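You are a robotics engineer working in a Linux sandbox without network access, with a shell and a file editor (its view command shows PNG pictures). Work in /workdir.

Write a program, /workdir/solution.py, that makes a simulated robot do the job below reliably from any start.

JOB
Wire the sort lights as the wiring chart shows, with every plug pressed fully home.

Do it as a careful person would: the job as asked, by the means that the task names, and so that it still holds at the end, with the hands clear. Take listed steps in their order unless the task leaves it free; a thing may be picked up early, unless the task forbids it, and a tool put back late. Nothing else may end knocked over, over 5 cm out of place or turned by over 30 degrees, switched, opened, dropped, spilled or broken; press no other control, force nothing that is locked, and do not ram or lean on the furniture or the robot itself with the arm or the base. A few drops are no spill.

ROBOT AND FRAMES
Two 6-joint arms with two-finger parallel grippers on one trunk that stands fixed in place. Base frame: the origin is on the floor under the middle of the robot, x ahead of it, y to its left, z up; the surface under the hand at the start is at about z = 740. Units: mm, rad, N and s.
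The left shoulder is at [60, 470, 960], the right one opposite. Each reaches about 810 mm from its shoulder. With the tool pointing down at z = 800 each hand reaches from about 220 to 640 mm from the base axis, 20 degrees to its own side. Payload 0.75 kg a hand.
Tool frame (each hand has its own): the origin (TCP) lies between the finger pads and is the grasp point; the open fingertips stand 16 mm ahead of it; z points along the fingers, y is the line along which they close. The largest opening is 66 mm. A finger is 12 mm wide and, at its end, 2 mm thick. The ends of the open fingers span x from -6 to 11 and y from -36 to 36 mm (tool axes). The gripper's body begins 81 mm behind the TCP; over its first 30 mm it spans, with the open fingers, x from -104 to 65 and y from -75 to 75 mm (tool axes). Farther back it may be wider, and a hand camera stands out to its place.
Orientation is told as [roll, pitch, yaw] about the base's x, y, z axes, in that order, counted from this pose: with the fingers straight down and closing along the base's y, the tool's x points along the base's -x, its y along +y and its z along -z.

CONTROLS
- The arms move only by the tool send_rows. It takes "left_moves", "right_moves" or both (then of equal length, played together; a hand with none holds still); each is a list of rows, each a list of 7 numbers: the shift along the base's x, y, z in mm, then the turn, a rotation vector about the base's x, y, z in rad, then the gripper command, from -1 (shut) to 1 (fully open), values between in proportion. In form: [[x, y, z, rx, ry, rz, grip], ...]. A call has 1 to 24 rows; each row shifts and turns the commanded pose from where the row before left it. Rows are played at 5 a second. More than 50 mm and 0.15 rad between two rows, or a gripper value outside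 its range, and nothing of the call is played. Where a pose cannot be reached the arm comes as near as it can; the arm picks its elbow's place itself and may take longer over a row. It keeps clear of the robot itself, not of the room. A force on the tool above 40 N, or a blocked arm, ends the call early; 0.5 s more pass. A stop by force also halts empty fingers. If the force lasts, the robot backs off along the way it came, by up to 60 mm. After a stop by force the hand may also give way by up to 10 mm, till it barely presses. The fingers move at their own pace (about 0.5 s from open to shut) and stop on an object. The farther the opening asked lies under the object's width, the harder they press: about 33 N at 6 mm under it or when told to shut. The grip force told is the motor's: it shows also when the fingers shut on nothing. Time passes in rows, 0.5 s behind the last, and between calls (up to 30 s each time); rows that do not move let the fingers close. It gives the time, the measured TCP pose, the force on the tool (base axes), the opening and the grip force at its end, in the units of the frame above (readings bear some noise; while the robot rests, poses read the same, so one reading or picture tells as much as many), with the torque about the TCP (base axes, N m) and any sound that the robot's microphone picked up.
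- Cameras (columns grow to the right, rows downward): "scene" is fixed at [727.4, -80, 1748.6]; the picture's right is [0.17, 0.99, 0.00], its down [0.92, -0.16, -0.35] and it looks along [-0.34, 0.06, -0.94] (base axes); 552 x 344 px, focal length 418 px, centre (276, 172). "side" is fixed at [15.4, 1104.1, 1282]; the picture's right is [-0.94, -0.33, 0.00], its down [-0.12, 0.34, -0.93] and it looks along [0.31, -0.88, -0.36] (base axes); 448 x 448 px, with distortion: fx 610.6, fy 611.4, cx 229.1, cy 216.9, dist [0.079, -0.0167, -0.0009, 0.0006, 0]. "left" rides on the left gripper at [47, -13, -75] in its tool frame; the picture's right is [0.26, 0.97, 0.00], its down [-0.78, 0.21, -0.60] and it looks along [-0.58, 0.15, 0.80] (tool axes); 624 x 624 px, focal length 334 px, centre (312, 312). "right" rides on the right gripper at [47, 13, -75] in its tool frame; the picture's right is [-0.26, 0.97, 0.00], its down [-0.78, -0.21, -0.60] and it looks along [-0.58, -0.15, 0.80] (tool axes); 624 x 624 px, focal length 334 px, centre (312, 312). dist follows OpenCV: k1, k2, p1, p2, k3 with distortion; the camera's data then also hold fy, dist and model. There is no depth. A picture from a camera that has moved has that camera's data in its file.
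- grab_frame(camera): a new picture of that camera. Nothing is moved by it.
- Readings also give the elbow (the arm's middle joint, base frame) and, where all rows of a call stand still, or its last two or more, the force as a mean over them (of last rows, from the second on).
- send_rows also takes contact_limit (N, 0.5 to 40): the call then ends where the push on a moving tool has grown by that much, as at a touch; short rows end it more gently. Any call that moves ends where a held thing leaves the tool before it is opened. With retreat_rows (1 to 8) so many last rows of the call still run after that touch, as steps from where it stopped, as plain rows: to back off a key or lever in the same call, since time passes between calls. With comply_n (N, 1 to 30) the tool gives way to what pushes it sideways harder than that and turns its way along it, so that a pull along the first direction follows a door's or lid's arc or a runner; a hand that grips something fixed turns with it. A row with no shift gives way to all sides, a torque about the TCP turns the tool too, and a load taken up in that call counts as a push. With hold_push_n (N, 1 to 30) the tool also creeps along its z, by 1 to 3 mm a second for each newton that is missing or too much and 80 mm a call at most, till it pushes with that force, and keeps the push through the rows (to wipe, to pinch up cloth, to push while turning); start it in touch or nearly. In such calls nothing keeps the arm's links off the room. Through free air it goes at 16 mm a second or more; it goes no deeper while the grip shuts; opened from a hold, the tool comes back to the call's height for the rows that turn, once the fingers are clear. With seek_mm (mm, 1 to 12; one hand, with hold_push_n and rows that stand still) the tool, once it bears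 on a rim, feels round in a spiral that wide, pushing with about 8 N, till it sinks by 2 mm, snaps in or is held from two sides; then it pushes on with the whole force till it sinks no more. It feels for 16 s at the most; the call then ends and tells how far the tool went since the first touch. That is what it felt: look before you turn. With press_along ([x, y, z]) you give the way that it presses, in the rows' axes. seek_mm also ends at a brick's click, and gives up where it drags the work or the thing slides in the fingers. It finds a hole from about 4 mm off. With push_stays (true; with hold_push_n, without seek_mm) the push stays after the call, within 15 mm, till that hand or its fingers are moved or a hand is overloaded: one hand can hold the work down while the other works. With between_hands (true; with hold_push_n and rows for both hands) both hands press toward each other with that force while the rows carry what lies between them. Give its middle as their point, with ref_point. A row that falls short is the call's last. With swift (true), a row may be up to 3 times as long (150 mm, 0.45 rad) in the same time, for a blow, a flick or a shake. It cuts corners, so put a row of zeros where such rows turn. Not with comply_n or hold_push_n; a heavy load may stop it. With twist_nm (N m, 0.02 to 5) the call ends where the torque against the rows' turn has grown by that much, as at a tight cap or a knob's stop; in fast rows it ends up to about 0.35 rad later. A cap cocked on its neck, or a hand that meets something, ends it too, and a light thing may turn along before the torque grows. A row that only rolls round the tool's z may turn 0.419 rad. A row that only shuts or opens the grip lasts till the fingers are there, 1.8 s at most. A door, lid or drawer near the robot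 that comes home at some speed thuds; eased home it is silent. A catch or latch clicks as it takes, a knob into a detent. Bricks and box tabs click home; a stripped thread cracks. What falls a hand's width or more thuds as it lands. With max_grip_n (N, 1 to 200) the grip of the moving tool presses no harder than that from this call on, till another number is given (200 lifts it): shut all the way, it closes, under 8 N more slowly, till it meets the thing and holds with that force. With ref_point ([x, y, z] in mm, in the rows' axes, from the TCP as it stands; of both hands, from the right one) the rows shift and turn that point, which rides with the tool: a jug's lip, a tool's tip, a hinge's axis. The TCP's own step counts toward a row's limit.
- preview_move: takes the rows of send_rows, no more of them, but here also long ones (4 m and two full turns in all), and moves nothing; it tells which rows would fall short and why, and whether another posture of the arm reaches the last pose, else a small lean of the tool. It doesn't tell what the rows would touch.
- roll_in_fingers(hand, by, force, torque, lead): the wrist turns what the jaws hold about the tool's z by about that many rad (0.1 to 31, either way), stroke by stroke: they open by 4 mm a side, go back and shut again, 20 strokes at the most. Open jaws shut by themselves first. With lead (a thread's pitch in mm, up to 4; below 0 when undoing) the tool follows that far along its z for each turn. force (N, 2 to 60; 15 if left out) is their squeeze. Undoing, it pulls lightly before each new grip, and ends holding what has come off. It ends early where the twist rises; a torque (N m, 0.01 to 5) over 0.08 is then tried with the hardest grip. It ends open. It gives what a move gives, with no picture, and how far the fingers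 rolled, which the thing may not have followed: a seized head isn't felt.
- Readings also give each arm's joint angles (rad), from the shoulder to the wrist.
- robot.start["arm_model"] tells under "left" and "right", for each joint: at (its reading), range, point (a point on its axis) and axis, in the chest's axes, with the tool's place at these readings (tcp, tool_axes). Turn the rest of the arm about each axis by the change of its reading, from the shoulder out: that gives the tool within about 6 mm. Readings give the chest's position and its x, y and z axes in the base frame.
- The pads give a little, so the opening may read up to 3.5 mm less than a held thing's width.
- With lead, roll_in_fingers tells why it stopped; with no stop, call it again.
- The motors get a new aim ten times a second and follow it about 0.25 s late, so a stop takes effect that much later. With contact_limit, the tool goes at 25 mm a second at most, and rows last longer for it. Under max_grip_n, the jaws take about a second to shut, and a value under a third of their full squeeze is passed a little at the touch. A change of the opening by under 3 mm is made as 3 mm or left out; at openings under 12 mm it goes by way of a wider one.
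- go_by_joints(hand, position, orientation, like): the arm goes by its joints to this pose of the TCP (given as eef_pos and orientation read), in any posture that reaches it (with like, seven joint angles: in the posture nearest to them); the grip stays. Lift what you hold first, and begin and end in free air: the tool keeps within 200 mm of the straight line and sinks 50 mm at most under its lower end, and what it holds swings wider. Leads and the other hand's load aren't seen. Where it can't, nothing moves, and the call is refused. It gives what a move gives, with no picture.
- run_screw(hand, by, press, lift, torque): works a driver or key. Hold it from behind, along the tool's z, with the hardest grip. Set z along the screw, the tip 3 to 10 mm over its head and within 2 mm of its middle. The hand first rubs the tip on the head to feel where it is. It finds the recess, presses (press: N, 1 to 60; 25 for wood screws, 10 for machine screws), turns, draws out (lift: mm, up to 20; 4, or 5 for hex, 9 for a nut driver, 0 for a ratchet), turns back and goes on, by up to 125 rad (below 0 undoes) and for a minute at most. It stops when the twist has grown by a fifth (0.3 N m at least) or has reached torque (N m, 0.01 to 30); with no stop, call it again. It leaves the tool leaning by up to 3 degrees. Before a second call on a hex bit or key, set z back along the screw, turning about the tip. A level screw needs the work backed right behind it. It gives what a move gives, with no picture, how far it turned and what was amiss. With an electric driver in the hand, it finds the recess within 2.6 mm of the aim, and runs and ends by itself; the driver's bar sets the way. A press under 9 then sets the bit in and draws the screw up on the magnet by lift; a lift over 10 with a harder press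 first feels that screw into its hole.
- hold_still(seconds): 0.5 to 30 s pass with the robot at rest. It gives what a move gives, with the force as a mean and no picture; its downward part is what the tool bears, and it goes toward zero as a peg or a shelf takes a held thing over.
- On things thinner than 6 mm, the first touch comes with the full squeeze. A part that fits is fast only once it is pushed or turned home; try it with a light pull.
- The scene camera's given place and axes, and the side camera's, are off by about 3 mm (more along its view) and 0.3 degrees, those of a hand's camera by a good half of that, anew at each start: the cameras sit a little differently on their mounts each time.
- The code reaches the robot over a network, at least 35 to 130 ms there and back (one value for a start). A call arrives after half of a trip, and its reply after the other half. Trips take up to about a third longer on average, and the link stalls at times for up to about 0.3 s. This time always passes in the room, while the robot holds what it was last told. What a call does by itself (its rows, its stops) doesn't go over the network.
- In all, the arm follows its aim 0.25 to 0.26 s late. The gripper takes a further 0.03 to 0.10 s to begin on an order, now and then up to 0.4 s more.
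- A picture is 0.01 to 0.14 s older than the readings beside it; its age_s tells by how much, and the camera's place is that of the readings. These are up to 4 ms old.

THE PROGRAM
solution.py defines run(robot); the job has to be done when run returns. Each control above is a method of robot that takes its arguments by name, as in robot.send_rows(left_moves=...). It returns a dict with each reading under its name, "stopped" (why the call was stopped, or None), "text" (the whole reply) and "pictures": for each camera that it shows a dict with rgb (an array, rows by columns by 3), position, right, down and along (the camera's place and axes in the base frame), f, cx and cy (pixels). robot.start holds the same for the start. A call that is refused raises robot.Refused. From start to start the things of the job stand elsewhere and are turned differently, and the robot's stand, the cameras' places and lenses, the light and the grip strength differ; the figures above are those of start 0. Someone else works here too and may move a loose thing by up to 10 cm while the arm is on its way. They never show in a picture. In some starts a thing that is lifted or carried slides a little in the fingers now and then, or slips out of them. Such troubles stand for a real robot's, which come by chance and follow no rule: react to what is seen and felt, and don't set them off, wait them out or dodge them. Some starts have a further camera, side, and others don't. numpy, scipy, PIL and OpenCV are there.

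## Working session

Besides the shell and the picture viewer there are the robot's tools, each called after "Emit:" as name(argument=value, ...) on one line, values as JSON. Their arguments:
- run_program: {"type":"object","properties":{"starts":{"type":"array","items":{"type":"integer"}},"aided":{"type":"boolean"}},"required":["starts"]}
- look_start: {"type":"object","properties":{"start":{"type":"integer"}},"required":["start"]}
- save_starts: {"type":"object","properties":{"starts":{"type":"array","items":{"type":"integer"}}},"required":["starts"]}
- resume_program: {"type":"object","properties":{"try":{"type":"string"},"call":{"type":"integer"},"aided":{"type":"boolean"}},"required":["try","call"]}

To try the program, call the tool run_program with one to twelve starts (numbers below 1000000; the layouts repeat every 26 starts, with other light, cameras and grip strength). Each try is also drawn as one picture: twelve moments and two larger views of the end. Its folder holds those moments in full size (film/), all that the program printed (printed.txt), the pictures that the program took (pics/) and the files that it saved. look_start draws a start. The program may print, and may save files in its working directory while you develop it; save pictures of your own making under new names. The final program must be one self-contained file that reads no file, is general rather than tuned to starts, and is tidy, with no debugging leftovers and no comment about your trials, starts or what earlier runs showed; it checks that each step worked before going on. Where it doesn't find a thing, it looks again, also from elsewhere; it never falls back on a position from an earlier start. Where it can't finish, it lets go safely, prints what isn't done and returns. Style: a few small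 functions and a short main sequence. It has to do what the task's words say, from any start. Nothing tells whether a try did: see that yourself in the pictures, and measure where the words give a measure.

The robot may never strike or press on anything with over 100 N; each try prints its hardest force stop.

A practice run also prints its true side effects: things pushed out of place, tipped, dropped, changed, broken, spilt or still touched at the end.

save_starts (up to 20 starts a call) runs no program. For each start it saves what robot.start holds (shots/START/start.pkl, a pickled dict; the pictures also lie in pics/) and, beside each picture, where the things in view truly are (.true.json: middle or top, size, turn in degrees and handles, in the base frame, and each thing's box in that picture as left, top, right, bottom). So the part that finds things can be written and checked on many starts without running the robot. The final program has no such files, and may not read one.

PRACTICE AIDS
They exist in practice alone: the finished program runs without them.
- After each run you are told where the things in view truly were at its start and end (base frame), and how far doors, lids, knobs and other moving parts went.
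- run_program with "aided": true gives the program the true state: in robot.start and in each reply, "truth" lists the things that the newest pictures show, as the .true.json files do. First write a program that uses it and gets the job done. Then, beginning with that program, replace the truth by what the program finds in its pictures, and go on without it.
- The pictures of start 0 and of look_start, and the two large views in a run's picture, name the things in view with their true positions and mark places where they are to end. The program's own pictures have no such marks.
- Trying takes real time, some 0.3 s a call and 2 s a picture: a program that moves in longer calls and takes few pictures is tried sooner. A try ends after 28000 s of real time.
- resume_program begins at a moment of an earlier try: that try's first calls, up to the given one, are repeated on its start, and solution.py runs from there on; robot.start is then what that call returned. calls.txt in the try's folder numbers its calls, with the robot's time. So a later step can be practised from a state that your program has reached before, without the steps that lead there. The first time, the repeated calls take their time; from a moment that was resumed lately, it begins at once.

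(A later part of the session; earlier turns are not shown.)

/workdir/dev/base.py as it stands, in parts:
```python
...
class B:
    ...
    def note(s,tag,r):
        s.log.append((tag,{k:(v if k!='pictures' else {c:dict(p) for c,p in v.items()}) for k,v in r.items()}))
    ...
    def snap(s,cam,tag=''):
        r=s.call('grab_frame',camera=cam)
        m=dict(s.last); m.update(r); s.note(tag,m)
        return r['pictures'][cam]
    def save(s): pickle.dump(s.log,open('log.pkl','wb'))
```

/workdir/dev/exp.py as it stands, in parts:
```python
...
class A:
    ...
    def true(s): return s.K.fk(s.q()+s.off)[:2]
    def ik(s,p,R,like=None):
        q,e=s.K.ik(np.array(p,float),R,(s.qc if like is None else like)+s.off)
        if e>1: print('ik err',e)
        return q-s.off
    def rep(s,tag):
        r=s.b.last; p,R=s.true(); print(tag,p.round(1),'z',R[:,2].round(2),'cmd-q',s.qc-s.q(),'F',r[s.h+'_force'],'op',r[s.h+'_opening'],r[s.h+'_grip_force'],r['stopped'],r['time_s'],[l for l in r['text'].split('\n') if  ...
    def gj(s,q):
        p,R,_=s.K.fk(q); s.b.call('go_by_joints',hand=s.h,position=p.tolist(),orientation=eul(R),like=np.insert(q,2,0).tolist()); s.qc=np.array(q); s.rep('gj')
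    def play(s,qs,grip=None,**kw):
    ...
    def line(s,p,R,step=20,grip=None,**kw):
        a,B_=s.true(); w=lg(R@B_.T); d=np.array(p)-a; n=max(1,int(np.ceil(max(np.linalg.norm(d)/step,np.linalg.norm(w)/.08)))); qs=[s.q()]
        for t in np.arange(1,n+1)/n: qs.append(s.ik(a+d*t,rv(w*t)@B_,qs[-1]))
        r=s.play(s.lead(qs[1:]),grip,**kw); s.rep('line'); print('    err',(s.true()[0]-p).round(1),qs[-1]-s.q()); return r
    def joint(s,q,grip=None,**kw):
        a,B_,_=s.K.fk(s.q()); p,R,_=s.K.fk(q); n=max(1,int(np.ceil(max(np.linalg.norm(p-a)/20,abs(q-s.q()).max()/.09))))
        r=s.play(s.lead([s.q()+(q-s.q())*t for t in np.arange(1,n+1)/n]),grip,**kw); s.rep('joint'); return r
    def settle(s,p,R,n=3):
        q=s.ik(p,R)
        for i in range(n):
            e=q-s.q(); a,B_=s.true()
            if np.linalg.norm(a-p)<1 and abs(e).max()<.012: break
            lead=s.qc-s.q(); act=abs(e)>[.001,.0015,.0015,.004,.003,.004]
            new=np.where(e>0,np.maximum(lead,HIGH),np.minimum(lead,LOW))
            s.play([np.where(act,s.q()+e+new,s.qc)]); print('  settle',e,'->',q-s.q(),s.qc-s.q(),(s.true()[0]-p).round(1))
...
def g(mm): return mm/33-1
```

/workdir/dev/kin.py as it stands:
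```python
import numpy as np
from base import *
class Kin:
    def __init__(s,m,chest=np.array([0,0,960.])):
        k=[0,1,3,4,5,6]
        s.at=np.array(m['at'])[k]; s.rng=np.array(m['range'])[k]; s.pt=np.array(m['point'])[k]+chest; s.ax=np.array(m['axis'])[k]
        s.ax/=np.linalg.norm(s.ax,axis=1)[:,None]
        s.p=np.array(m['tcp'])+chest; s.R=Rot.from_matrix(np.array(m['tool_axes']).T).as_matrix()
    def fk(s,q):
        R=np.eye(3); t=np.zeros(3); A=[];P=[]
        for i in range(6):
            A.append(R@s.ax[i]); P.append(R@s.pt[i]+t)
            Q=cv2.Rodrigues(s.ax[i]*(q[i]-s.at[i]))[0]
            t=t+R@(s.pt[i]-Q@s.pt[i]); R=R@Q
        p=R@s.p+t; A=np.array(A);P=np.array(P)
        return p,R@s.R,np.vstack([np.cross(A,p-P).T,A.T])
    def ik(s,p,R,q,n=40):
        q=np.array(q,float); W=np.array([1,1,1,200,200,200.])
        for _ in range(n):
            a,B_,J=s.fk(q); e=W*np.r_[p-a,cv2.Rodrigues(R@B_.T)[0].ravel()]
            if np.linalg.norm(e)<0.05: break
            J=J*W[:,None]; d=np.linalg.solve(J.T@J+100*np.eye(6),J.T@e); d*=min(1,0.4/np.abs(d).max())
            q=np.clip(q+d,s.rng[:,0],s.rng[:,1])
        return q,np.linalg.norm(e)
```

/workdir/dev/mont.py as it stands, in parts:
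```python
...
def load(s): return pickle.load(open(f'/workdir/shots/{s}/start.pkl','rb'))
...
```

```bash
cd /workdir; cat dev/rowfit0.py; cat dev/cal1.py; cat dev/c0.py; cat dev/v.py dev/mont.py dev/ortho.py; cat solution.py
```

```text
import numpy as np, cv2, pickle
from scipy.optimize import least_squares
from scipy.ndimage import map_coordinates, gaussian_filter
from base import *
from ortho import ortho
np.set_printoptions(precision=2,suppress=True,linewidth=200)
# row frame: x=0 socket line, y=0 controller middle
P0=dict(front=-30,band=35,back=82,yP=230,wP=70,yS=140,wS=80,wC=158,yA=-143,pitch=99.5,wL=88,yZ=-530,wZ=66,dC=50,dL=22,lw=13,lh=9,uw=13,uh=5.5,r=3,lcdw=82,lcd0=45,lcd1=70)
def model(P):
    units=[(P['yP'],P['wP']),(P['yS'],P['wS']),(0,P['wC'])]+[(P['yA']-i*P['pitch'],P['wL']) for i in range(4)]+[(P['yZ'],P['wZ'])]
    pts=[];nr=[]
    def seg(a,b,n,N):
        for t in (np.arange(N)+.5)/N: pts.append(np.array(a)*(1-t)+np.array(b)*t); nr.append(n)
    for y,w in units:
        seg((P['band'],y-w/2+4),(P['band'],y+w/2-4),(-1,0),20)
        seg((P['front'],y-w/2+4),(P['front'],y+w/2-4),(1,0),8)
        seg((P['front']+4,y-w/2),(P['band']-3,y-w/2),(0,1),8)
        seg((P['front']+4,y+w/2),(P['band']-3,y+w/2),(0,-1),8)
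    def rect(x,y,h,w,s,N=4):
        for k in (1,-1):
            seg((x+k*h/2,y-w/2+1),(x+k*h/2,y+w/2-1),(s*k,0),N); seg((x-h/2+1,y+k*w/2),(x+h/2-1,y+k*w/2),(0,s*k),N)
    for y in [-P['dC'],P['yZ']]+[u[0]+k*P['dL'] for u in units[3:7] for k in (1,-1)]: rect(0,y,P['lh'],P['lw'],1)
    for y in (0,P['yS']): rect(0,y,P['uh'],P['uw'],1)
    for y in (P['dC'],P['yP']):
        for a in np.arange(12)*np.pi/6: n=np.array([np.cos(a),np.sin(a)]); pts.append(np.array([0,y])+P['r']*n); nr.append(n)
    rect((P['lcd0']+P['lcd1'])/2,0,P['lcd1']-P['lcd0'],P['lcdw'],-1,10)
    pts=np.array(pts); nr=np.array(nr,float)
    return np.c_[pts,0*pts[:,0]],np.c_[nr,0*nr[:,0]]
def cam(p): return np.array(p['position'],float),Rot.from_matrix(np.c_[p['right'],p['down'],p['along']]).as_matrix()
def proj(X,c,R,p):
    Y=(X-c)@R; return Y[:,:2]/np.maximum(Y[:,2:],1)*p['f']+[p['cx']-.5,p['cy']-.5]
def measure(g,X,N,c,R,p,w):
    u=proj(X,c,R,p); Tn=np.c_[-N[:,1],N[:,0],N[:,2]]
    t=proj(X+Tn,c,R,p)-u; t/=np.linalg.norm(t,axis=1)[:,None]+1e-9; n=np.c_[-t[:,1],t[:,0]]
    n*=np.sign(np.sum(n*(proj(X+N,c,R,p)-u),1))[:,None]
    s=np.arange(-w,w+.01,.5); S=u[:,None]+s[None,:,None]*n[:,None]
    v=map_coordinates(g,[S[...,1],S[...,0]],order=1,cval=np.nan); d=v[:,2:]-v[:,:-2]; s=s[1:-1]
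    ok=~np.isnan(d).any(1); d=np.nan_to_num(d); k=np.argmax(d*np.exp(-(s/w)**2),1); k=np.clip(k,1,len(s)-2); i=np.arange(len(k))
    a,b,e=d[i,k-1],d[i,k],d[i,k+1]; off=s[k]+.5*np.clip(.5*(a-e)/np.minimum(a-2*b+e,-1e-6),-1,1)
    ok&=(b>3)&(v[i,np.minimum(k+6,v.shape[1]-1)]>0.45*np.percentile(g,95))
    return u+off[:,None]*n,n,ok
def upd(c,R,x): return c+x[:3],rv(x[3:]/200)@R
def coarse(p,c,R,X,N):
    g=gaussian_filter(p['rgb'].min(2).astype(float),2.5); gy,gx=np.gradient(g); best=(-1,)
    m=np.hypot(gx,gy)+1.5; gx/=m; gy/=m
    for a in np.radians([-4,-2,0,2,4]):
      for dz in (-10,0,10):
        for dx in range(-24,25,2):
          for dy in range(-24,25,2):
            c2=c+[dx,dy,dz]; R2=rv([0,0,a])@R; u=proj(X,c2,R2,p); n=proj(X+N,c2,R2,p)-u; n/=np.linalg.norm(n,axis=1)[:,None]+1e-9
            ok=(u>0).all(1)&(u<np.array(g.shape[::-1])-1).all(1); i=np.round(u[ok]).astype(int)
            sc=np.sum(gx[i[:,1],i[:,0]]*n[ok,0]+gy[i[:,1],i[:,0]]*n[ok,1])
            if sc>best[0]: best=(sc,c2,R2)
    return best[1:]
def fit(p,c,R,P):
    X,N=model(P); g=gaussian_filter(p['rgb'].min(2).astype(float),.8)
    for w in (10,8,6,4,3,3):
        q,n,ok=measure(g,X,N,c,R,p,w)
        r=least_squares(lambda x:np.r_[np.sum((proj(X[ok],*upd(c,R,x),p)-q[ok])*n[ok],1),x*.02],np.zeros(6),loss='cauchy',f_scale=w/4)
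        c,R=upd(c,R,r.x)
    return c,R
if __name__=='__main__':
    log=pickle.load(open('../runs/004_start0/log.pkl','rb')); O=np.array([555,138,775.]); P=dict(P0); V=[]
    for tag,m in log:
        if tag!='top': continue
        p=list(m['pictures'].values())[0]; c,R=cam(p); c=c-O
        c2,R2=fit(p,*coarse(p,c,R,*model(P)),P); V.append([p,c2,R2,c,R])
    keys=[k for k in P if k not in('yZ',)]
    for it in range(4):
        X,N=model(P); M=[measure(gaussian_filter(v[0]['rgb'].min(2).astype(float),.8),X,N,v[1],v[2],v[0],4 if it<2 else 3) for v in V]
        def res(x):
            Q=dict(P); Q.update({k:P[k]+x[i] for i,k in enumerate(keys)}); X,_=model(Q); x=x[len(keys):].reshape(-1,6)
            return np.concatenate([np.sum((proj(X[ok],*upd(v[1],v[2],y),v[0])-q[ok])*n[ok],1) for v,y,(q,n,ok) in zip(V,x,M)])
        r=least_squares(res,np.zeros(len(keys)+6*len(V)),loss='cauchy',f_scale=.7,max_nfev=12)
        for i,k in enumerate(keys): P[k]+=r.x[i]
        for v,y in zip(V,r.x[len(keys):].reshape(-1,6)): v[1],v[2]=upd(v[1],v[2],y)
        print({k:round(float(v),2) for k,v in P.items()},np.median(abs(r.fun)))
    for p,c2,R2,c,R in V: print(c,c2-c,np.degrees(lg(R2@R.T)))
    pickle.dump((P,V),open('ba.pkl','wb'))
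    ims=[]
    for p,c2,R2,c,R in V:
        q=dict(p,position=c2,right=R2[:,0],down=R2[:,1],along=R2[:,2]); ims.append(ortho(q,0,-45,95,-580,280,2.2).astype(float))
    ims=np.array(ims); im=ims.max(0).astype(np.uint8)[:,:,::-1].copy()
    cv2.imwrite('a.png',np.vstack([im,ims[2].astype(np.uint8)[:,:,::-1]]))
from kin import *; from rowfit0 import proj
from scipy.optimize import least_squares
np.set_printoptions(precision=2,suppress=True,linewidth=220)
D=pickle.load(open('cal.pkl','rb')); p0=dict(f=333.5,cx=312,cy=312)
def chain(K,q):
    R=np.eye(3); t=np.zeros(3); A=[];P=[]
    for i in range(6):
        A.append(R@K.ax[i]); P.append(R@K.pt[i]+t); Q=cv2.Rodrigues(K.ax[i]*(q[i]-K.at[i]))[0]; t=t+R@(K.pt[i]-Q@K.pt[i]); R=R@Q
    return np.array(A),np.array(P),R@K.p+t,R@K.R
def grav(K,q):
    A,P,p,R=chain(K,q); W=P[4]; m=[((P[1]+P[2])/2,1.4,1),((P[2]+W)/2,1.2,2),(p-120*R[:,2],1.2,5)]
    return np.array([sum(k*np.cross(c-P[i],[0,0,-9.8e-3])@A[i] for c,k,j in m if j>=i) for i in range(6)])
for s,(am,V) in D.items():
  K={h:Kin(am[h]) for h in am}; V=[v for v in V if v['n']>125]
  for v in V:
    v['g']=grav(K[v['h']],v['q']); v['Rt']=Rot.from_matrix(v['Rt']).as_matrix()
  CT={h:(np.mean([(v['c']-v['tcp'])@v['Rt'] for v in V if v['h']==h],0),Rot.from_matrix([v['Rt'].T@v['R'] for v in V if v['h']==h]).mean().as_matrix()) for h in am}
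  for name,use in (('off+cam',[]),('+grav',['g']),('+play',['g','b']),('+fric',['g','b','f']),('+base',['g','b','t'])):
    def pose(x,v):
        y=x[4:].reshape(2,-1)[int(v['h']=='right')]; q=v['q']+y[:6]/57.3
        if 'g' in use: q=q+y[12:18]*v['g']/57.3
        if 'b' in use: q=q+y[18:24]*np.tanh(v['g']/[1,1,1,.1,.1,1])/57.3
        if 'f' in use: q=q+y[24:30]*np.tanh((v['qcmd']-v['q'])/.003)/57.3
        p,R,_=K[v['h']].fk(q); a,A=CT[v['h']]; c=p+R@(a+y[6:9]); C=R@rv(y[9:12]/57.3)@A
        if 't' in use: o=K[v['h']].pt[1]; B=rv([y[30]/57.3,y[31]/57.3,0]); c=o+B@(c-o)+y[32:35]; C=B@C
        return c,C
    sig=np.r_[20,20,10,1,np.tile(np.r_[[3]*6,[2]*3,[.2]*3,[.5]*6,[1]*6,[.3]*6,[.5]*2,[2]*3],2)]
    def res(x):
        return np.r_[np.concatenate([np.sum((proj((v['X']-[555,138,780])*(1+x[3]/100)+[555,138,780]+x[:3],*pose(x,v),p0)-v['uv'])*v['nn'],1)[::3]/3 for v in V]),x/sig]
    r=least_squares(res,np.zeros(len(sig)),loss='soft_l1',max_nfev=12); x=r.x
    E=[]
    for v in V:
        c,C=pose(x,v); a=CT[v['h']]; t=-a[1].T@a[0]; c2=(v['c2']-[555,138,780])*(1+x[3]/100)+[555,138,780]+x[:3]
        E.append(np.r_[c+C@t-c2-v['R2']@t,np.degrees(lg(C@v['R2'].T))])
    print(s,name,'px',round(3*np.median(abs(r.fun[:-len(x)])),2),'rms',np.sqrt(np.mean(np.square(E),0)),'row',x[:4])
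    if name in('off+cam','+play','+fric'): print(x[4:].reshape(2,-1)[:,:6*(2+len(use))])
from exp import *
from ortho import ortho
from mont import load
AM=load(0)['arm_model']; CO={'left':np.array([-2.8,-.49,.09]),'right':np.array([-.93,-1.02,.27])}
def cal(m,h=None):
    h=h or list(m['pictures'])[0]; p=m['pictures'][h]; K=Kin(AM[h]); q=np.array(m[h+'_joint angles'])[[0,1,3,4,5,6]]
    Rt=ori(m[h+'_orientation']); a=(p['position']-np.array(m[h+'_eef_pos']))@Rt; C=Rt.T@np.c_[p['right'],p['down'],p['along']]
    t,R,_=K.fk(q+OFF[h]); C=R@C
    return dict(p,position=t+R@(a+CO[h]),right=C[:,0],down=C[:,1],along=C[:,2]),t,R
import sys,cv2,numpy as np,glob
# usage: v.py run ids... [-c cols] [-s size]
a=sys.argv[1:]; cols=3; size=624; out='/workdir/dev/a.png'; crop=None
while a and a[0].startswith('-'):
    k=a.pop(0); v=a.pop(0)
    if k=='-c': cols=int(v)
    if k=='-s': size=int(v)
    if k=='-o': out='/workdir/dev/'+v
    if k=='-r': crop=list(map(int,v.split(',')))
run=glob.glob(f'/workdir/runs/{a[0]}*')[0]; ims=[]
fs=[]
for i in a[1:]:
    if '-' in i:
        lo,hi=map(int,i.split('-')); fs+=[f for f in sorted(glob.glob(f'{run}/pics/*.png'),key=lambda f:int(f.split('/')[-1].split('_')[0])) if lo<=int(f.split('/')[-1].split('_')[0])<=hi]
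    else: fs+=sorted(glob.glob(f'{run}/pics/{int(i):03d}_*.png'))
for f in fs:
    im=cv2.imread(f)
    if crop and im.shape[0]==624: im=im[crop[1]:crop[3],crop[0]:crop[2]]
    im=(255*(im/255.)**0.7).astype(np.uint8)
    k=size/max(im.shape[:2]); im=cv2.resize(im,None,fx=k,fy=k,interpolation=cv2.INTER_CUBIC if k>1 else cv2.INTER_AREA)
    c=np.zeros((size,size,3),np.uint8); c[:im.shape[0],:im.shape[1]]=im[:size,:size]
    cv2.putText(c,f.split('/')[-1][:-4],(5,18),0,0.6,(0,255,255),2); ims.append(c)
while len(ims)%cols: ims.append(ims[0]*0)
cv2.imwrite(out,np.vstack([np.hstack(ims[i:i+cols]) for i in range(0,len(ims),cols)]))
import pickle, numpy as np, cv2, sys
def load(s): return pickle.load(open(f'/workdir/shots/{s}/start.pkl','rb'))
if __name__=='__main__':
    for k,(a,b) in enumerate([(0,9),(9,18),(18,26)]):
        ims=[]
        for s in range(a,b):
            d=load(s); im=d['pictures']['scene']['rgb'][:,:,::-1].copy()
            p=d['pictures']['scene']
            print(s, im.shape, p['position'], p['along'], p['f'], list(d['pictures']), d['left_eef_pos'], d['right_eef_pos'], d['pictures']['left']['f'], d['pictures']['left']['rgb'].shape, d['chest position'], d['arm_model']['left']['point'][1], [k for k in d['pictures']['left'] if k=='dist'])
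            im=cv2.resize(im,(552,344))
            cv2.putText(im,str(s),(5,25),0,1,(0,255,255),2)
            ims.append(im)
        while len(ims)<9: ims.append(ims[0]*0)
        cv2.imwrite(f'/workdir/dev/m{k}.png',np.vstack([np.hstack(ims[i:i+3]) for i in (0,3,6)]))
import numpy as np, cv2
def ortho(p,z,x0,x1,y0,y1,k=1.0):
    xs=np.arange(x1,x0,-1/k); ys=np.arange(y1,y0,-1/k)
    X,Y=np.meshgrid(xs,ys,indexing='ij'); P=np.stack([X,Y,X*0+z],-1)-p['position']
    w=P@p['along']; u=p['cx']+p['f']*(P@p['right'])/w; v=p['cy']+p['f']*(P@p['down'])/w
    u[w<=0]=-1
    return cv2.remap(p['rgb'],(u-.5).astype(np.float32),(v-.5).astype(np.float32),cv2.INTER_CUBIC)
import sys; sys.path.insert(0,'/workdir/dev')
from exp import *
from mont import load
def run(robot):
    b=B(robot); M=load(0)['arm_model']
    L=A(b,'left',M); Rr=A(b,'right',M); L.grip=-1; L.rep=lambda t:None
    Rr.gj(Rr.ik([330,-200,900],T(70,50),[1.2,.5,2,1.4,-.5,0]))
    L.play([L.qc]*3,grip=g(30))
    p,R=L.true()
    L.line(p-R[:,2]*40,R,step=8); R2=T(0,45,180)
    L.gj(L.ik([536,91.3,840],R2))
    L.line([537,91.3,808],R2,step=5)
    L.play([L.qc]*3,grip=-1); kp=np.array([175,200,300,40,80,16.]); mid=(LOW+HIGH)/2
    b.snap('left')
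    for f in (5,10,15,20,24,28,32,35):
        J=L.K.fk(L.q())[2]; F=np.array([0,0,-f]); W=np.r_[F/1000,np.cross([.012,0,0],F)]
        r=L.play([L.q()+mid+J.T@W/kp]*4)
        print(f,L.true()[0].round(1),'lead',L.qc-L.q(),r['left_force'],r['left_ft_torque'],r['stopped'],[l for l in r['text'].split('\n') if not l.startswith(('left','right','chest','time','stops'))])
        if r['stopped']: break
    b.snap('left'); b.save()
```

View /workdir/start0/pics/000_scene.png

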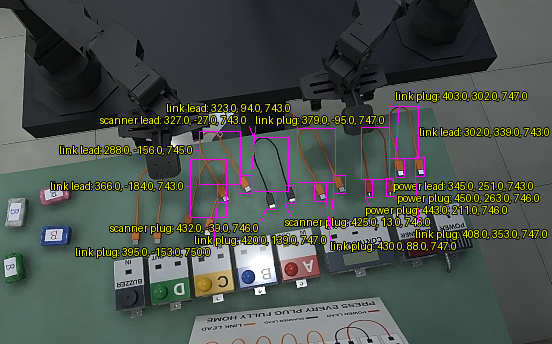

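View /workdir/start0/pics/000_left.png

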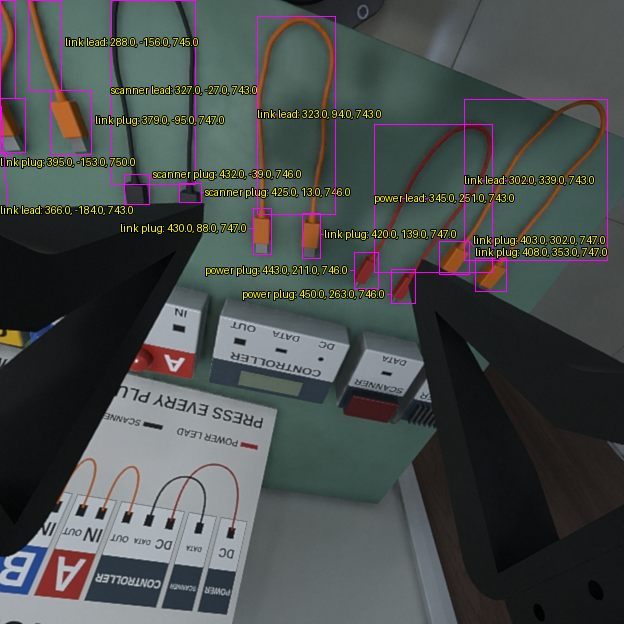

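```bash
cd /workdir; ls shots/0 shots/0/pics 2>/dev/null | head -20; python3 - <<'E'
import json,glob
f=sorted(glob.glob('/workdir/shots/0/**/*.true.json',recursive=True)); print(f)
d=json.load(open([x for x in f if 'scene' in x][0])); 
print(json.dumps(d)[:1500])
E
cat runs/007_start0/calls.txt | head -40; ls runs/007_start0
```

```text
shots/0:
pics
start.pkl

shots/0/pics:
000_left.json
000_left.png
000_left.true.json
000_right.json
000_right.png
000_right.true.json
000_scene.json
000_scene.png
000_scene.true.json
000_side.json
000_side.png
000_side.true.json
['/workdir/shots/0/pics/000_left.true.json', '/workdir/shots/0/pics/000_right.true.json', '/workdir/shots/0/pics/000_scene.true.json', '/workdir/shots/0/pics/000_side.true.json']
{"time_s": 0.0, "things": [{"name": "power lead", "centre": [345.0, 251.0, 743.0], "corners": [[284.0, 242.0, 742.0], [421.0, 214.0, 746.0], [428.0, 266.0, 746.0], [288.0, 278.0, 742.0]], "top_z": 747.0, "box": [361, 127, 389, 179]}, {"name": "power plug", "centre": [450.0, 263.0, 746.0], "size": [13.0, 13.0, 48.0], "yaw": -98.0, "tilt": 90, "foot_top_z": [740.0, 753.0], "box": [386, 178, 393, 196]}, {"name": "power plug", "centre": [443.0, 211.0, 746.0], "size": [13.0, 13.0, 48.0], "yaw": -98.0, "tilt": 90, "foot_top_z": [740.0, 753.0], "box": [365, 179, 372, 197]}, {"name": "scanner lead", "centre": [327.0, -27.0, 743.0], "corners": [[265.0, -17.0, 742.0], [271.0, -52.0, 742.0], [411.0, -41.0, 746.0], [404.0, 10.0, 746.0]], "top_z": 747.0, "box": [253, 137, 288, 191]}, {"name": "scanner plug", "centre": [425.0, 13.0, 746.0], "size": [18.0, 13.0, 47.0], "yaw": -82.0, "tilt": 90, "foot_top_z": [740.0, 753.0], "box": [285, 185, 295, 203]}, {"name": "scanner plug", "centre": [432.0, -39.0, 746.0], "size": [18.0, 13.0, 47.0], "yaw": -82.0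, "tilt": 90, "foot_top_z": [740.0, 753.0], "box": [265, 191, 275, 209]}, {"name": "link lead", "centre": [302.0, 339.0, 743.0], "corners": [[238.0, 329.0, 742.0], [380.0, 304.0, 747.0], [386.0, 356.0, 747.0], [242.0, 369.0, 742.0]], "top_z": 747.0, "box": [389, 106, 418, 158]}, {"name": "link plug", "centre": [408.0, 353.0, 747.0], "size": [17.0, 14.0, 49.0], "yaw": -96.0, "tilt": 90, "foot_top_z": [740.0, 754.0], "box": [415, 157, 424, 176]}, 
1 2.9 s go_by_joints
2 4.8 s go_by_joints
3 6.0 s send_rows
4 6.7 s send_rows
5 7.5 s send_rows
6 8.2 s send_rows
7 8.3 s grab_frame
8 10.1 s send_rows
9 10.2 s grab_frame
10 10.2 s grab_frame
11 11.6 s send_rows
12 11.7 s grab_frame
13 11.7 s grab_frame
14 13.1 s send_rows
15 13.2 s grab_frame
16 13.2 s grab_frame
17 18.6 s send_rows
18 22.2 s send_rows
19 22.2 s grab_frame
20 22.3 s grab_frame
21 22.4 s grab_frame
22 22.4 s grab_frame
23 23.6 s send_rows
24 24.4 s send_rows
25 25.2 s send_rows
26 25.9 s send_rows
27 26.0 s grab_frame
28 26.0 s grab_frame
calls.txt
film
film.png
log.pkl
pics
printed.txt
solution.py
```

```bash
cd /workdir; python3 dev/v.py -c 4 -s 420 007 0-60; ls runs/007_start0/pics | grep png
```

```text
000_left.png
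000_right.png
000_scene.png
000_side.png
008_left.png
010_left.png
011_right.png
014_left.png
015_right.png
017_left.png
018_right.png
022_left.png
023_scene.png
024_side.png
025_right.png
030_left.png
031_right.png
```

View /workdir/dev/a.png

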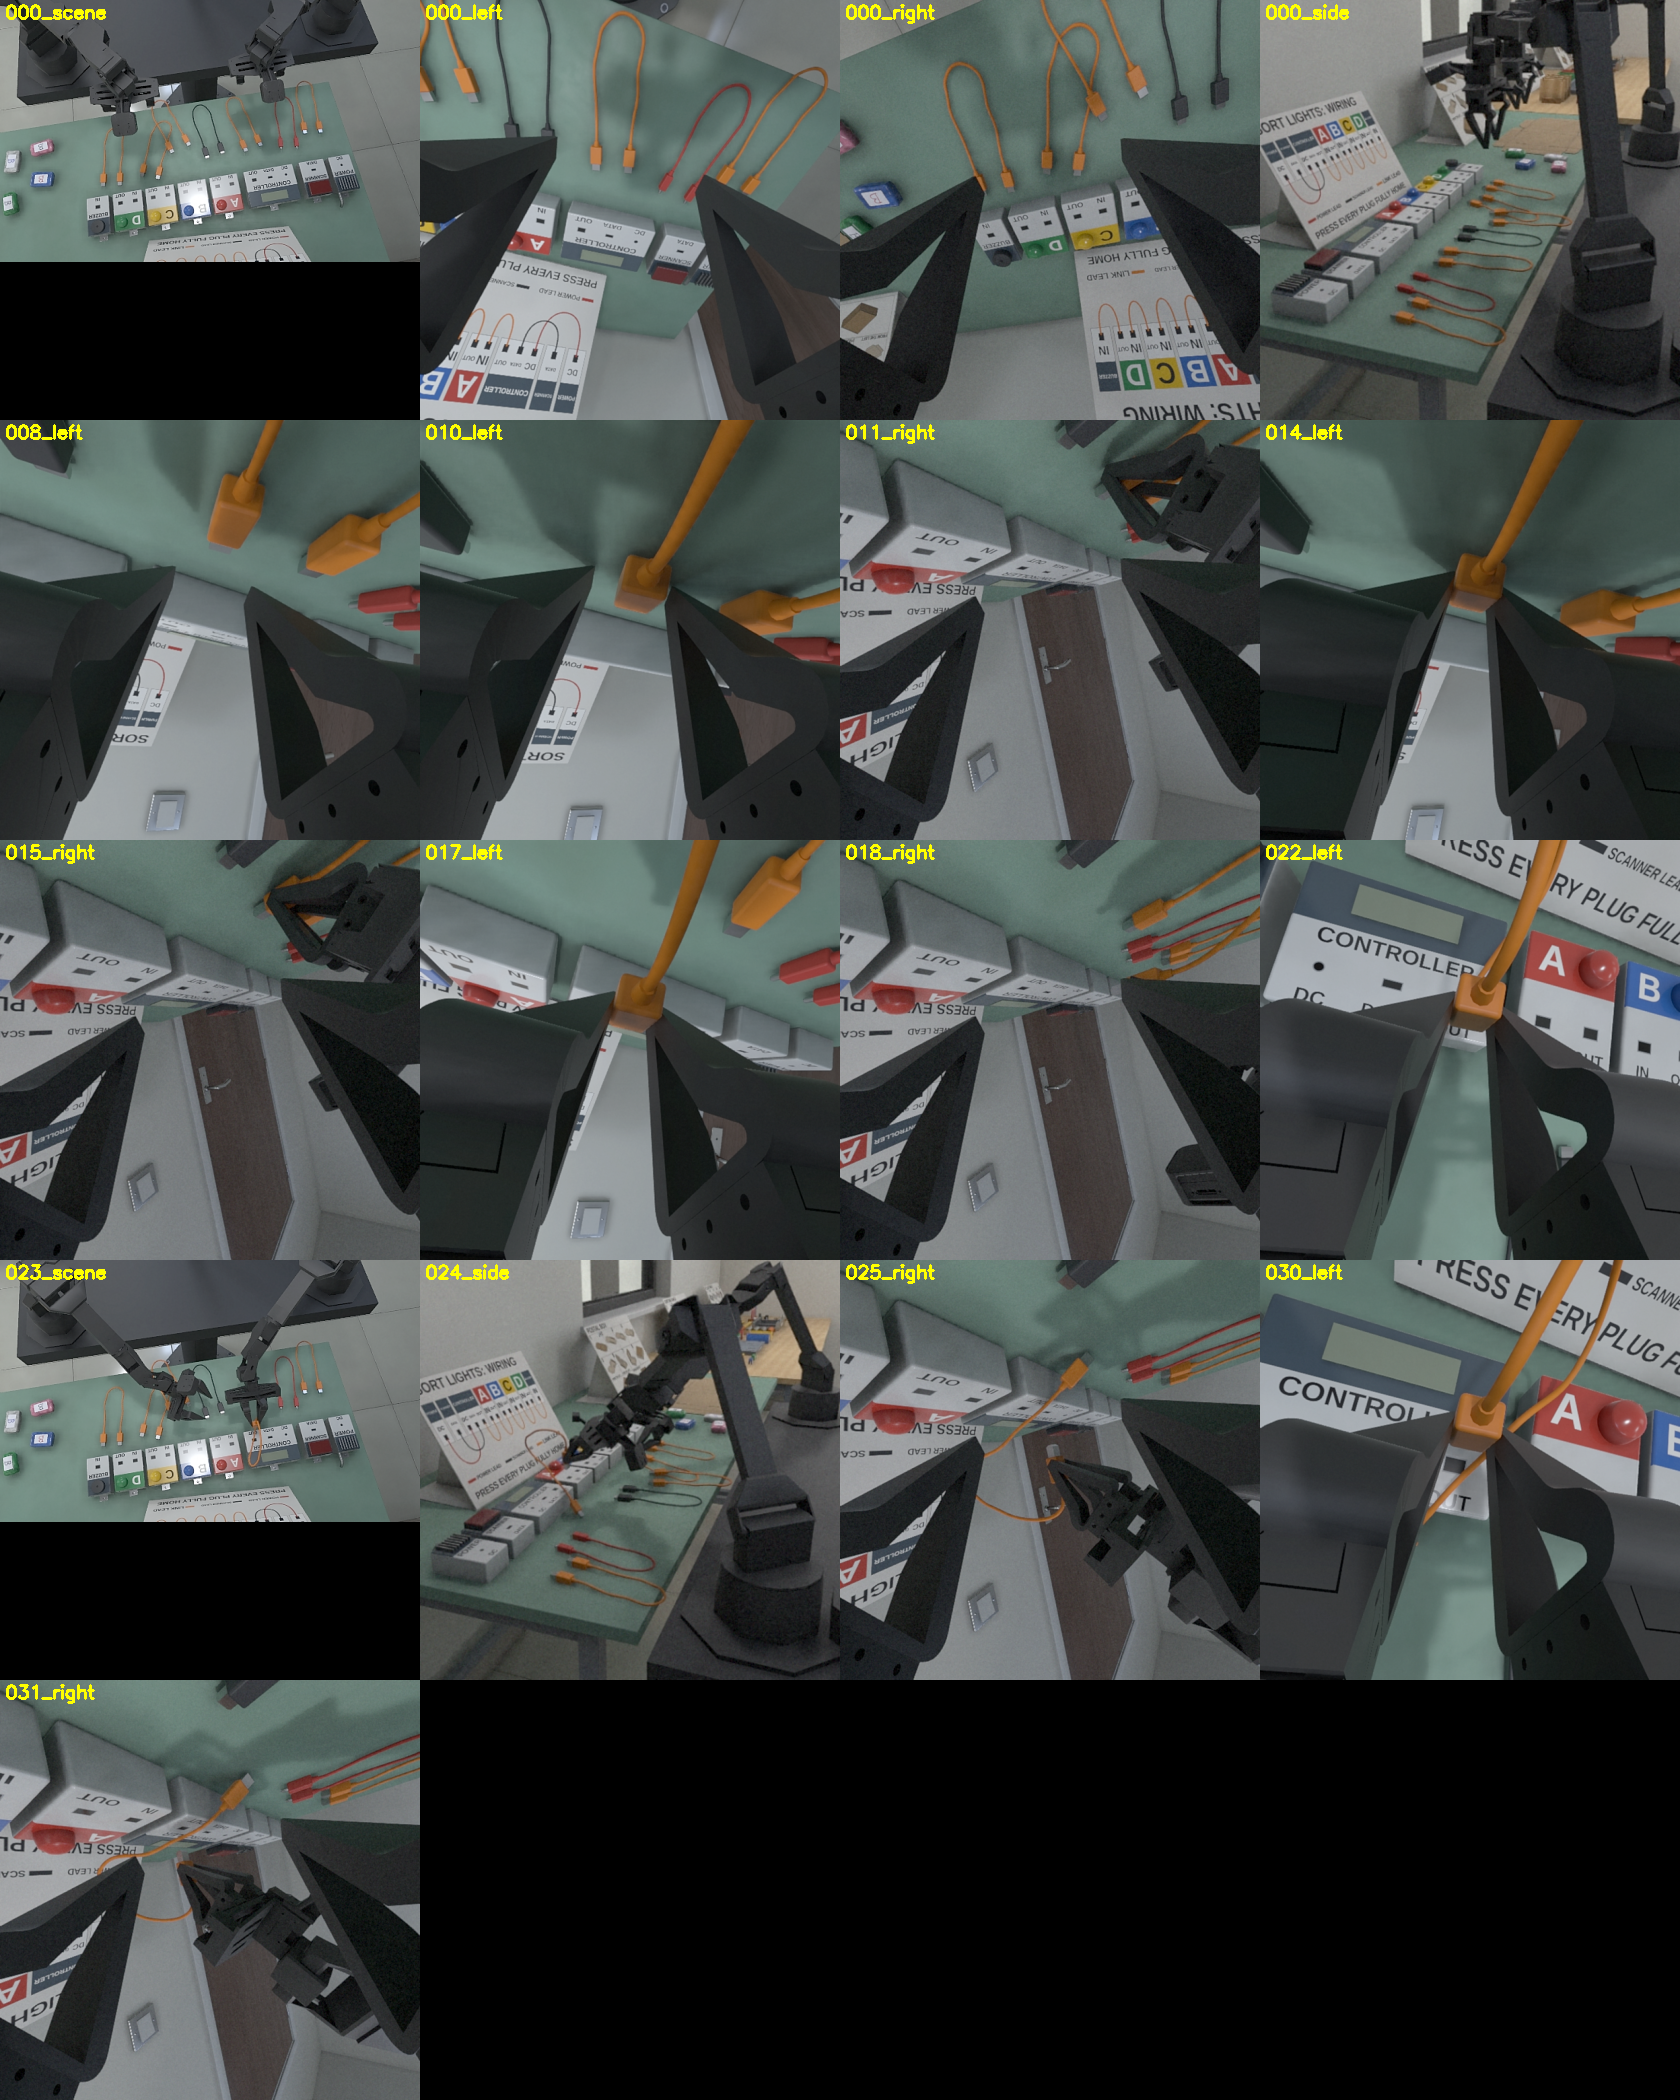

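```bash
cd /workdir; cat runs/007_start0/solution.py; python3 - <<'E'
import json,glob,numpy as np
for s in range(26):
    P={}
    for f in glob.glob(f'/workdir/shots/{s}/pics/*.true.json'):
        for t in json.load(open(f))['things']:
            if t['name'].endswith('plug'): P[tuple(t['centre'])]=t['name'][0]+'(%d,%d,%d|%d)'%(*t['centre'][:2],t['centre'][2]-740,t['yaw']+90)
    print(s,' '.join(v for k,v in sorted(P.items(),key=lambda a:-a[0][1])))
E
```

```text
import sys; sys.path.insert(0,'/workdir/dev')
from exp import *
def run(robot):
    b=B(robot); M=robot.start['arm_model']; b.note('start',robot.start)
    L=A(b,'left',M); Rr=A(b,'right',M)
    Rr.gj(Rr.ik([440,-40,850],T(65,55),[1.2,.5,2,1.4,-.5,0]))
    yaw=11; R=T(yaw,45); d=rv([0,0,np.radians(yaw)])[:,0]; c=np.array([430,88,747.])
    p=c-d*9+[0,0,13]
    L.gj(L.ik(p+[0,0,80],R,np.array([1,.7,1.7,-1.3,.67,2.1])))
    L.line(p+[0,0,25],R,grip=g(34)); L.settle(p+[0,0,25],R); b.snap('left')
    L.line(p+[0,0,-6],R,step=6);  b.snap('left'); b.snap('right')
    L.play([L.qc]*3,grip=-1); L.rep('shut'); b.snap('left'); b.snap('right')
    L.line(p+[0,0,70],R); b.snap('left'); b.snap('right')
    s=np.array([548.5,141.5-50.4,778.4]); R2=T(0,45,180)
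    L.joint(L.ik(s+[-40,0,80],R2,L.qc-[0,0,0,0,0,3.1])); b.snap('left'); b.snap('scene'); b.snap('side'); b.snap('right')
    L.line(s+[0,0,55],R2); L.settle(s+[0,0,55],R2); b.snap('left'); b.snap('right')
    print('QC',L.qc.tolist(),Rr.qc.tolist())
    b.save()
0 l(408,353,7|-6) l(403,302,7|-6) p(450,263,6|-8) p(443,211,6|-8) l(420,139,7|11) l(430,88,7|11) s(425,13,6|8) s(432,-39,6|8) l(379,-95,7|20) l(395,-153,10|18)
1 l(404,333,7|-34) l(375,290,7|-34) p(429,230,6|-2) p(428,178,6|-2) l(407,91,7|13) l(418,40,7|13) s(341,36,7|31) s(367,-9,6|30) l(321,-110,7|32) l(349,-154,7|32)
2 l(378,328,7|-6) l(372,276,7|-6) p(440,267,6|13) p(452,216,6|13) l(474,176,7|6) l(479,124,7|6) s(439,84,6|9) s(446,33,6|9) l(452,-51,7|17) l(467,-101,7|17)
3 l(397,444,7|6) l(403,392,7|6) p(388,320,6|11) p(395,268,7|13) l(427,186,7|-35) l(396,144,7|-35) s(424,49,6|-25) s(402,1,6|-25) l(372,-77,7|-23) l(351,-125,7|-23)
4 l(433,449,7|-8) l(425,398,7|-8) p(461,340,6|-9) p(453,289,6|-9) l(470,218,7|17) l(485,168,7|17) s(403,132,6|30) s(429,87,6|30) l(427,5,7|9) l(435,-47,7|9)
5 l(482,558,7|-11) l(472,507,7|-11) p(439,372,6|-14) p(426,322,6|-14) l(464,261,7|-7) l(457,209,7|-7) s(474,138,6|-22) s(454,90,6|-22) l(440,46,7|-6) l(434,-6,7|-6)
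6 l(395,482,7|25) l(416,435,7|25) p(410,358,6|-2) p(409,306,6|-2) l(367,257,7|7) l(371,204,7|7) s(351,135,6|-28) s(327,89,6|-28) l(380,23,7|6) l(386,-29,7|6)
7 l(400,301,7|-19) l(383,252,7|-19) p(385,161,6|21) p(442,128,6|26) l(457,84,8|-16) l(437,32,7|-14) s(398,-12,6|1) s(399,-64,6|1) l(432,-132,7|-1) l(431,-184,7|-1)
8 l(467,462,7|7) l(473,411,7|7) p(442,318,6|-36) p(420,276,6|-36) l(446,218,7|8) l(453,166,7|8) s(436,119,6|-2) s(434,67,6|-2) l(448,17,7|-1) l(447,-35,7|-1)
9 l(423,469,7|-30) l(397,424,7|-30) p(453,366,6|5) p(457,314,6|5) l(434,231,7|17) l(455,183,7|15) s(469,94,6|-35) s(409,64,6|-37) l(398,-14,7|-17) l(383,-64,7|-17)
10 l(381,542,7|16) l(395,492,7|16) p(377,407,6|-8) p(370,355,6|-8) l(382,263,7|-19) l(366,214,7|-19) s(388,135,6|-2) s(387,83,6|-2) l(381,28,7|4) l(384,-24,7|4)
11 l(368,504,7|-1) l(367,452,7|-1) p(372,415,6|0) p(372,363,6|0) l(374,261,7|27) l(398,215,7|27) s(405,136,6|-17) s(388,86,6|-16) l(370,36,7|-25) l(348,-11,7|-25)
12 l(427,396,7|-2) l(425,344,7|-2) p(429,283,6|8) p(436,231,6|8) l(416,185,7|25) l(438,138,7|25) s(410,45,6|7) s(416,-7,6|6) l(426,-61,7|-17) l(414,-112,7|-15)
13 l(471,396,7|-5) l(466,344,7|-5) p(439,254,6|27) p(463,207,6|27) l(463,112,7|7) s(375,92,6|11) l(470,60,7|7) s(384,41,6|11) l(439,-119,7|-31) l(412,-163,7|-31)
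14 l(404,325,7|8) l(412,273,7|8) p(361,163,6|6) p(367,111,6|6) l(392,72,7|6) l(407,20,7|4) s(386,-30,7|-32) s(355,-72,6|-33) l(370,-169,7|-17) l(355,-219,7|-17)
15 l(417,385,7|16) l(431,335,7|16) p(463,237,6|11) p(472,185,6|11) l(457,148,7|1) l(459,96,7|1) s(429,23,6|26) s(451,-24,6|26) l(380,-69,7|8) l(388,-121,7|8)
16 l(469,459,7|-3) l(467,407,7|-3) p(470,350,6|-22) p(450,302,6|-22) l(435,230,7|-19) l(418,181,7|-19) s(468,100,6|6) s(470,49,6|2) l(423,-14,7|-22) l(401,-61,7|-26)
17 l(451,319,7|-18) l(434,270,7|-18) p(461,176,6|-1) p(462,125,6|-4) l(441,66,7|-3) l(441,22,7|-6) s(439,-53,6|15) s(438,-103,6|12) l(464,-165,7|-6) l(463,-214,7|-8)
18 l(396,391,7|-17) l(381,341,7|-17) p(391,270,6|-7) p(382,219,6|-7) l(391,154,7|-27) l(368,108,7|-30) s(363,9,6|33) s(387,-39,7|29) l(427,-98,7|-12) l(416,-149,7|-10)
19 l(436,380,7|-7) l(430,329,7|-7) p(440,275,6|24) p(461,227,6|24) l(429,177,7|30) l(445,130,7|32) s(473,62,6|2) s(475,10,6|-1) l(480,-71,7|-11) l(470,-122,7|-11)
20 l(449,352,7|2) l(451,300,7|2) p(462,199,6|-30) p(436,155,6|-30) l(427,59,7|2) l(429,7,7|2) s(460,-61,6|10) s(469,-112,6|10) l(460,-178,7|-3) l(457,-230,7|-3)
21 l(474,504,7|-9) l(466,453,7|-9) p(417,367,6|14) p(430,317,6|14) l(440,277,7|9) l(448,225,7|9) s(430,171,6|13) s(442,120,6|13) l(347,76,7|19) l(364,27,7|19)
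22 l(484,455,7|1) l(485,403,7|1) p(411,293,6|35) p(440,251,6|35) l(432,173,7|-12) l(420,122,7|-12) s(420,64,6|-29) s(394,18,6|-29) l(472,-68,7|6) l(477,-119,7|6)
23 l(403,441,7|5) l(408,390,7|5) p(391,329,6|1) p(392,277,6|1) l(371,234,7|27) l(394,187,7|27) s(350,106,6|28) s(375,60,6|28) l(373,-9,7|23) l(376,-56,7|29)
24 l(448,433,7|-7) l(441,382,7|-7) p(427,298,6|5) p(431,247,6|5) l(447,175,7|-4) l(444,123,7|-4) s(447,76,6|-7) s(441,24,6|-7) l(421,-44,7|-22) l(402,-92,7|-22)
25 l(445,343,7|-19) l(428,294,7|-19) p(425,196,6|9) p(420,153,6|8) l(478,91,7|-6) l(468,40,7|-12) s(450,-58,6|13) s(461,-109,6|13) l(475,-174,7|6) l(481,-225,7|7)
```

```bash
cd /workdir; cat > solution.py <<'E'
import sys; sys.path.insert(0,'/workdir/dev')
from exp import *
def run(robot):
    b=B(robot); M=robot.start['arm_model']; b.note('start',robot.start)
    L=A(b,'left',M); Rr=A(b,'right',M); L.rep=lambda t:print(t,L.true()[0].round(),L.q().round(2),b.last['stopped'],b.last['left_opening'])
    Rr.gj(Rr.ik([430,-250,990],T(90,85,180),[1.2,.5,2,1.4,.5,0]))
    yaw=11; R=T(yaw,25,180); d=rv([0,0,np.radians(yaw)])[:,0]; c=np.array([424,88,745.])
    p=c-d*12+[0,0,13]
    q=L.ik(p+[0,0,80],R,np.array([1,.7,1.7,-.6,.9,-1.7])); print(q)
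    L.gj(q)
    L.line(p+[0,0,25],R,grip=g(34)); L.settle(p+[0,0,25],R); b.snap('left')
    L.line(p+[0,0,-4],R,step=6);  b.snap('left')
    L.play([L.qc]*3,grip=-1); L.rep('shut'); b.snap('left')
    L.line(p+[0,0,100],R); b.snap('right')
    L.line(p+[0,0,240],T(yaw,40,180)); b.snap('right'); b.snap('side')
    R2=T(0,65,0)
    L.joint(L.ik([400,90,1030],R2,L.qc+[0,0,0,-1,0,3.1])); b.snap('right'); b.snap('side'); b.snap('left')
    L.line([400,90,940],R2); b.snap('right')
    L.line([450,90,880],R2); b.snap('right')
    s=np.array([548.5,141.5-50.4,778.4])
    L.line(s+[-10,0,75],R2); b.snap('right'); b.snap('side'); b.snap('scene'); b.snap('left')
    print('QC',L.qc.tolist(),Rr.qc.tolist())
    b.save()
E
```

```text
(no output)
```

Emit:
run_program(starts=[0])

```text
start 0: the program ran to its end; ended at 28 s after 27 calls; force stops 0; side effects: light lead3 b is still touched; picture: runs/013_start0/film.png
truly, at the start (base frame, mm): power lead middle [345.0, 251.0, 743.0]; power plug middle [450.0, 263.0, 746.0], turned -98.0 degrees; power plug middle [443.0, 211.0, 746.0], turned -98.0 degrees; scanner lead middle [327.0, -27.0, 743.0]; scanner plug middle [425.0, 13.0, 746.0], turned -82.0 degrees; scanner plug middle [432.0, -39.0, 746.0], turned -82.0 degrees; link lead middle [302.0, 339.0, 743.0]; link plug middle [408.0, 353.0, 747.0], turned -96.0 degrees; link plug middle [403.0, 302.0, 747.0], turned -96.0 degrees; link lead middle [323.0, 94.0, 743.0]; link plug middle [420.0, 139.0, 747.0], turned -79.0 degrees; link plug middle [430.0, 88.0, 747.0], turned -79.0 degrees; link lead middle [288.0, -156.0, 745.0]; link plug middle [379.0, -95.0, 747.0], turned -70.0 degrees; link plug middle [395.0, -153.0, 750.0], turned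 -72.0 degrees; link lead middle [366.0, -184.0, 743.0]
truly, at the end (base frame, mm): power lead middle [345.0, 251.0, 743.0]; power plug middle [450.0, 263.0, 746.0], turned -98.0 degrees; power plug middle [443.0, 211.0, 746.0], turned -98.0 degrees; scanner lead middle [327.0, -27.0, 743.0]; scanner plug middle [425.0, 13.0, 746.0], turned -82.0 degrees; scanner plug middle [432.0, -39.0, 746.0], turned -82.0 degrees; link lead middle [302.0, 339.0, 743.0]; link plug middle [408.0, 353.0, 747.0], turned -96.0 degrees; link plug middle [403.0, 302.0, 747.0], turned -96.0 degrees; link lead middle [549.0, 26.0, 825.0]; link plug middle [439.0, 67.0, 752.0], turned 117.0 degrees; link plug middle [552.0, 93.0, 840.0], turned 89.0 degrees; link lead middle [288.0, -156.0, 745.0]; link plug middle [379.0, -95.0, 747.0], turned -70.0 degrees; link plug middle [395.0, -153.0, 750.0], turned -72.0 degrees; link lead middle [366.0, -184.0, 743.0]
gj [ 429.2 -248.5  987.8] z [-0.01  1.   -0.1 ] cmd-q [-0.004 -0.005  0.006  0.011  0.    -0.   ] F [1.4, 0.2, 2.4] op 65.9 0.0 None 2.5 []
[ 0.991  0.62   1.47  -0.55   0.909 -1.709]
gj [412.  88. 835.] [ 0.99  0.63  1.47 -0.55  0.92 -1.71] None 65.9
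line [412.  86. 782.] [ 0.99  0.72  1.49 -0.6   0.8  -1.63] None 34.0
    err [-0.2  0.4 -0.6] [ 0.    -0.    -0.002 -0.     0.002  0.   ]
line [412.  86. 753.] [ 0.99  0.79  1.48 -0.64  0.76 -1.58] None 34.2
    err [-0.3 -0.2 -1. ] [-0.002 -0.003  0.003  0.002 -0.003 -0.004]
shut [412.  85. 753.] [ 0.99  0.79  1.48 -0.64  0.76 -1.58] None 15.8
line [413.  87. 856.] [ 0.99  0.59  1.45 -0.53  0.96 -1.75] None 15.8
    err [ 0.4  1.1 -2.1] [ 0.003 -0.005  0.003 -0.007 -0.003  0.011]
line [412.  87. 994.] [ 1.08  0.41  1.36 -0.75  1.2  -1.7 ] None 15.8
    err [-0.5  1.1 -3.9] [ 0.001 -0.006 -0.001 -0.005 -0.005  0.003]
joint [ 400.   91. 1028.] [ 1.18  0.26  1.72 -1.32  1.03  1.79] None 15.8
line [399.  89. 938.] [ 1.19  0.42  1.82 -1.48  0.98  2.09] None 15.8
    err [-1.4 -0.7 -1.7] [-0.002 -0.    -0.004  0.002  0.005 -0.001]
line [450.  90. 877.] [ 1.08  0.6   1.74 -1.62  0.89  2.22] None 15.8
    err [-0.5  0.4 -3. ] [ 0.    -0.004 -0.002  0.001  0.003 -0.007]
line [538.  92. 849.] [ 0.92  0.78  1.5  -1.67  0.77  2.12] None 15.8
    err [-0.7  0.9 -4.1] [ 0.001 -0.003 -0.005  0.     0.007 -0.   ]
QC [0.9144943630118662, 0.7737803364906862, 1.4794059216551905, -1.6737425587162713, 0.7675107889680661, 2.1165462259862156] [0.06183843703886238, 0.35096651041309734, 2.0013303444326866, 1.5313218214317257, 1.4504721926470159, 0.7589877040675723]
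```

```bash
cd /workdir; python3 dev/v.py -c 4 -s 450 013 1-60
```

```text
(no output)
```

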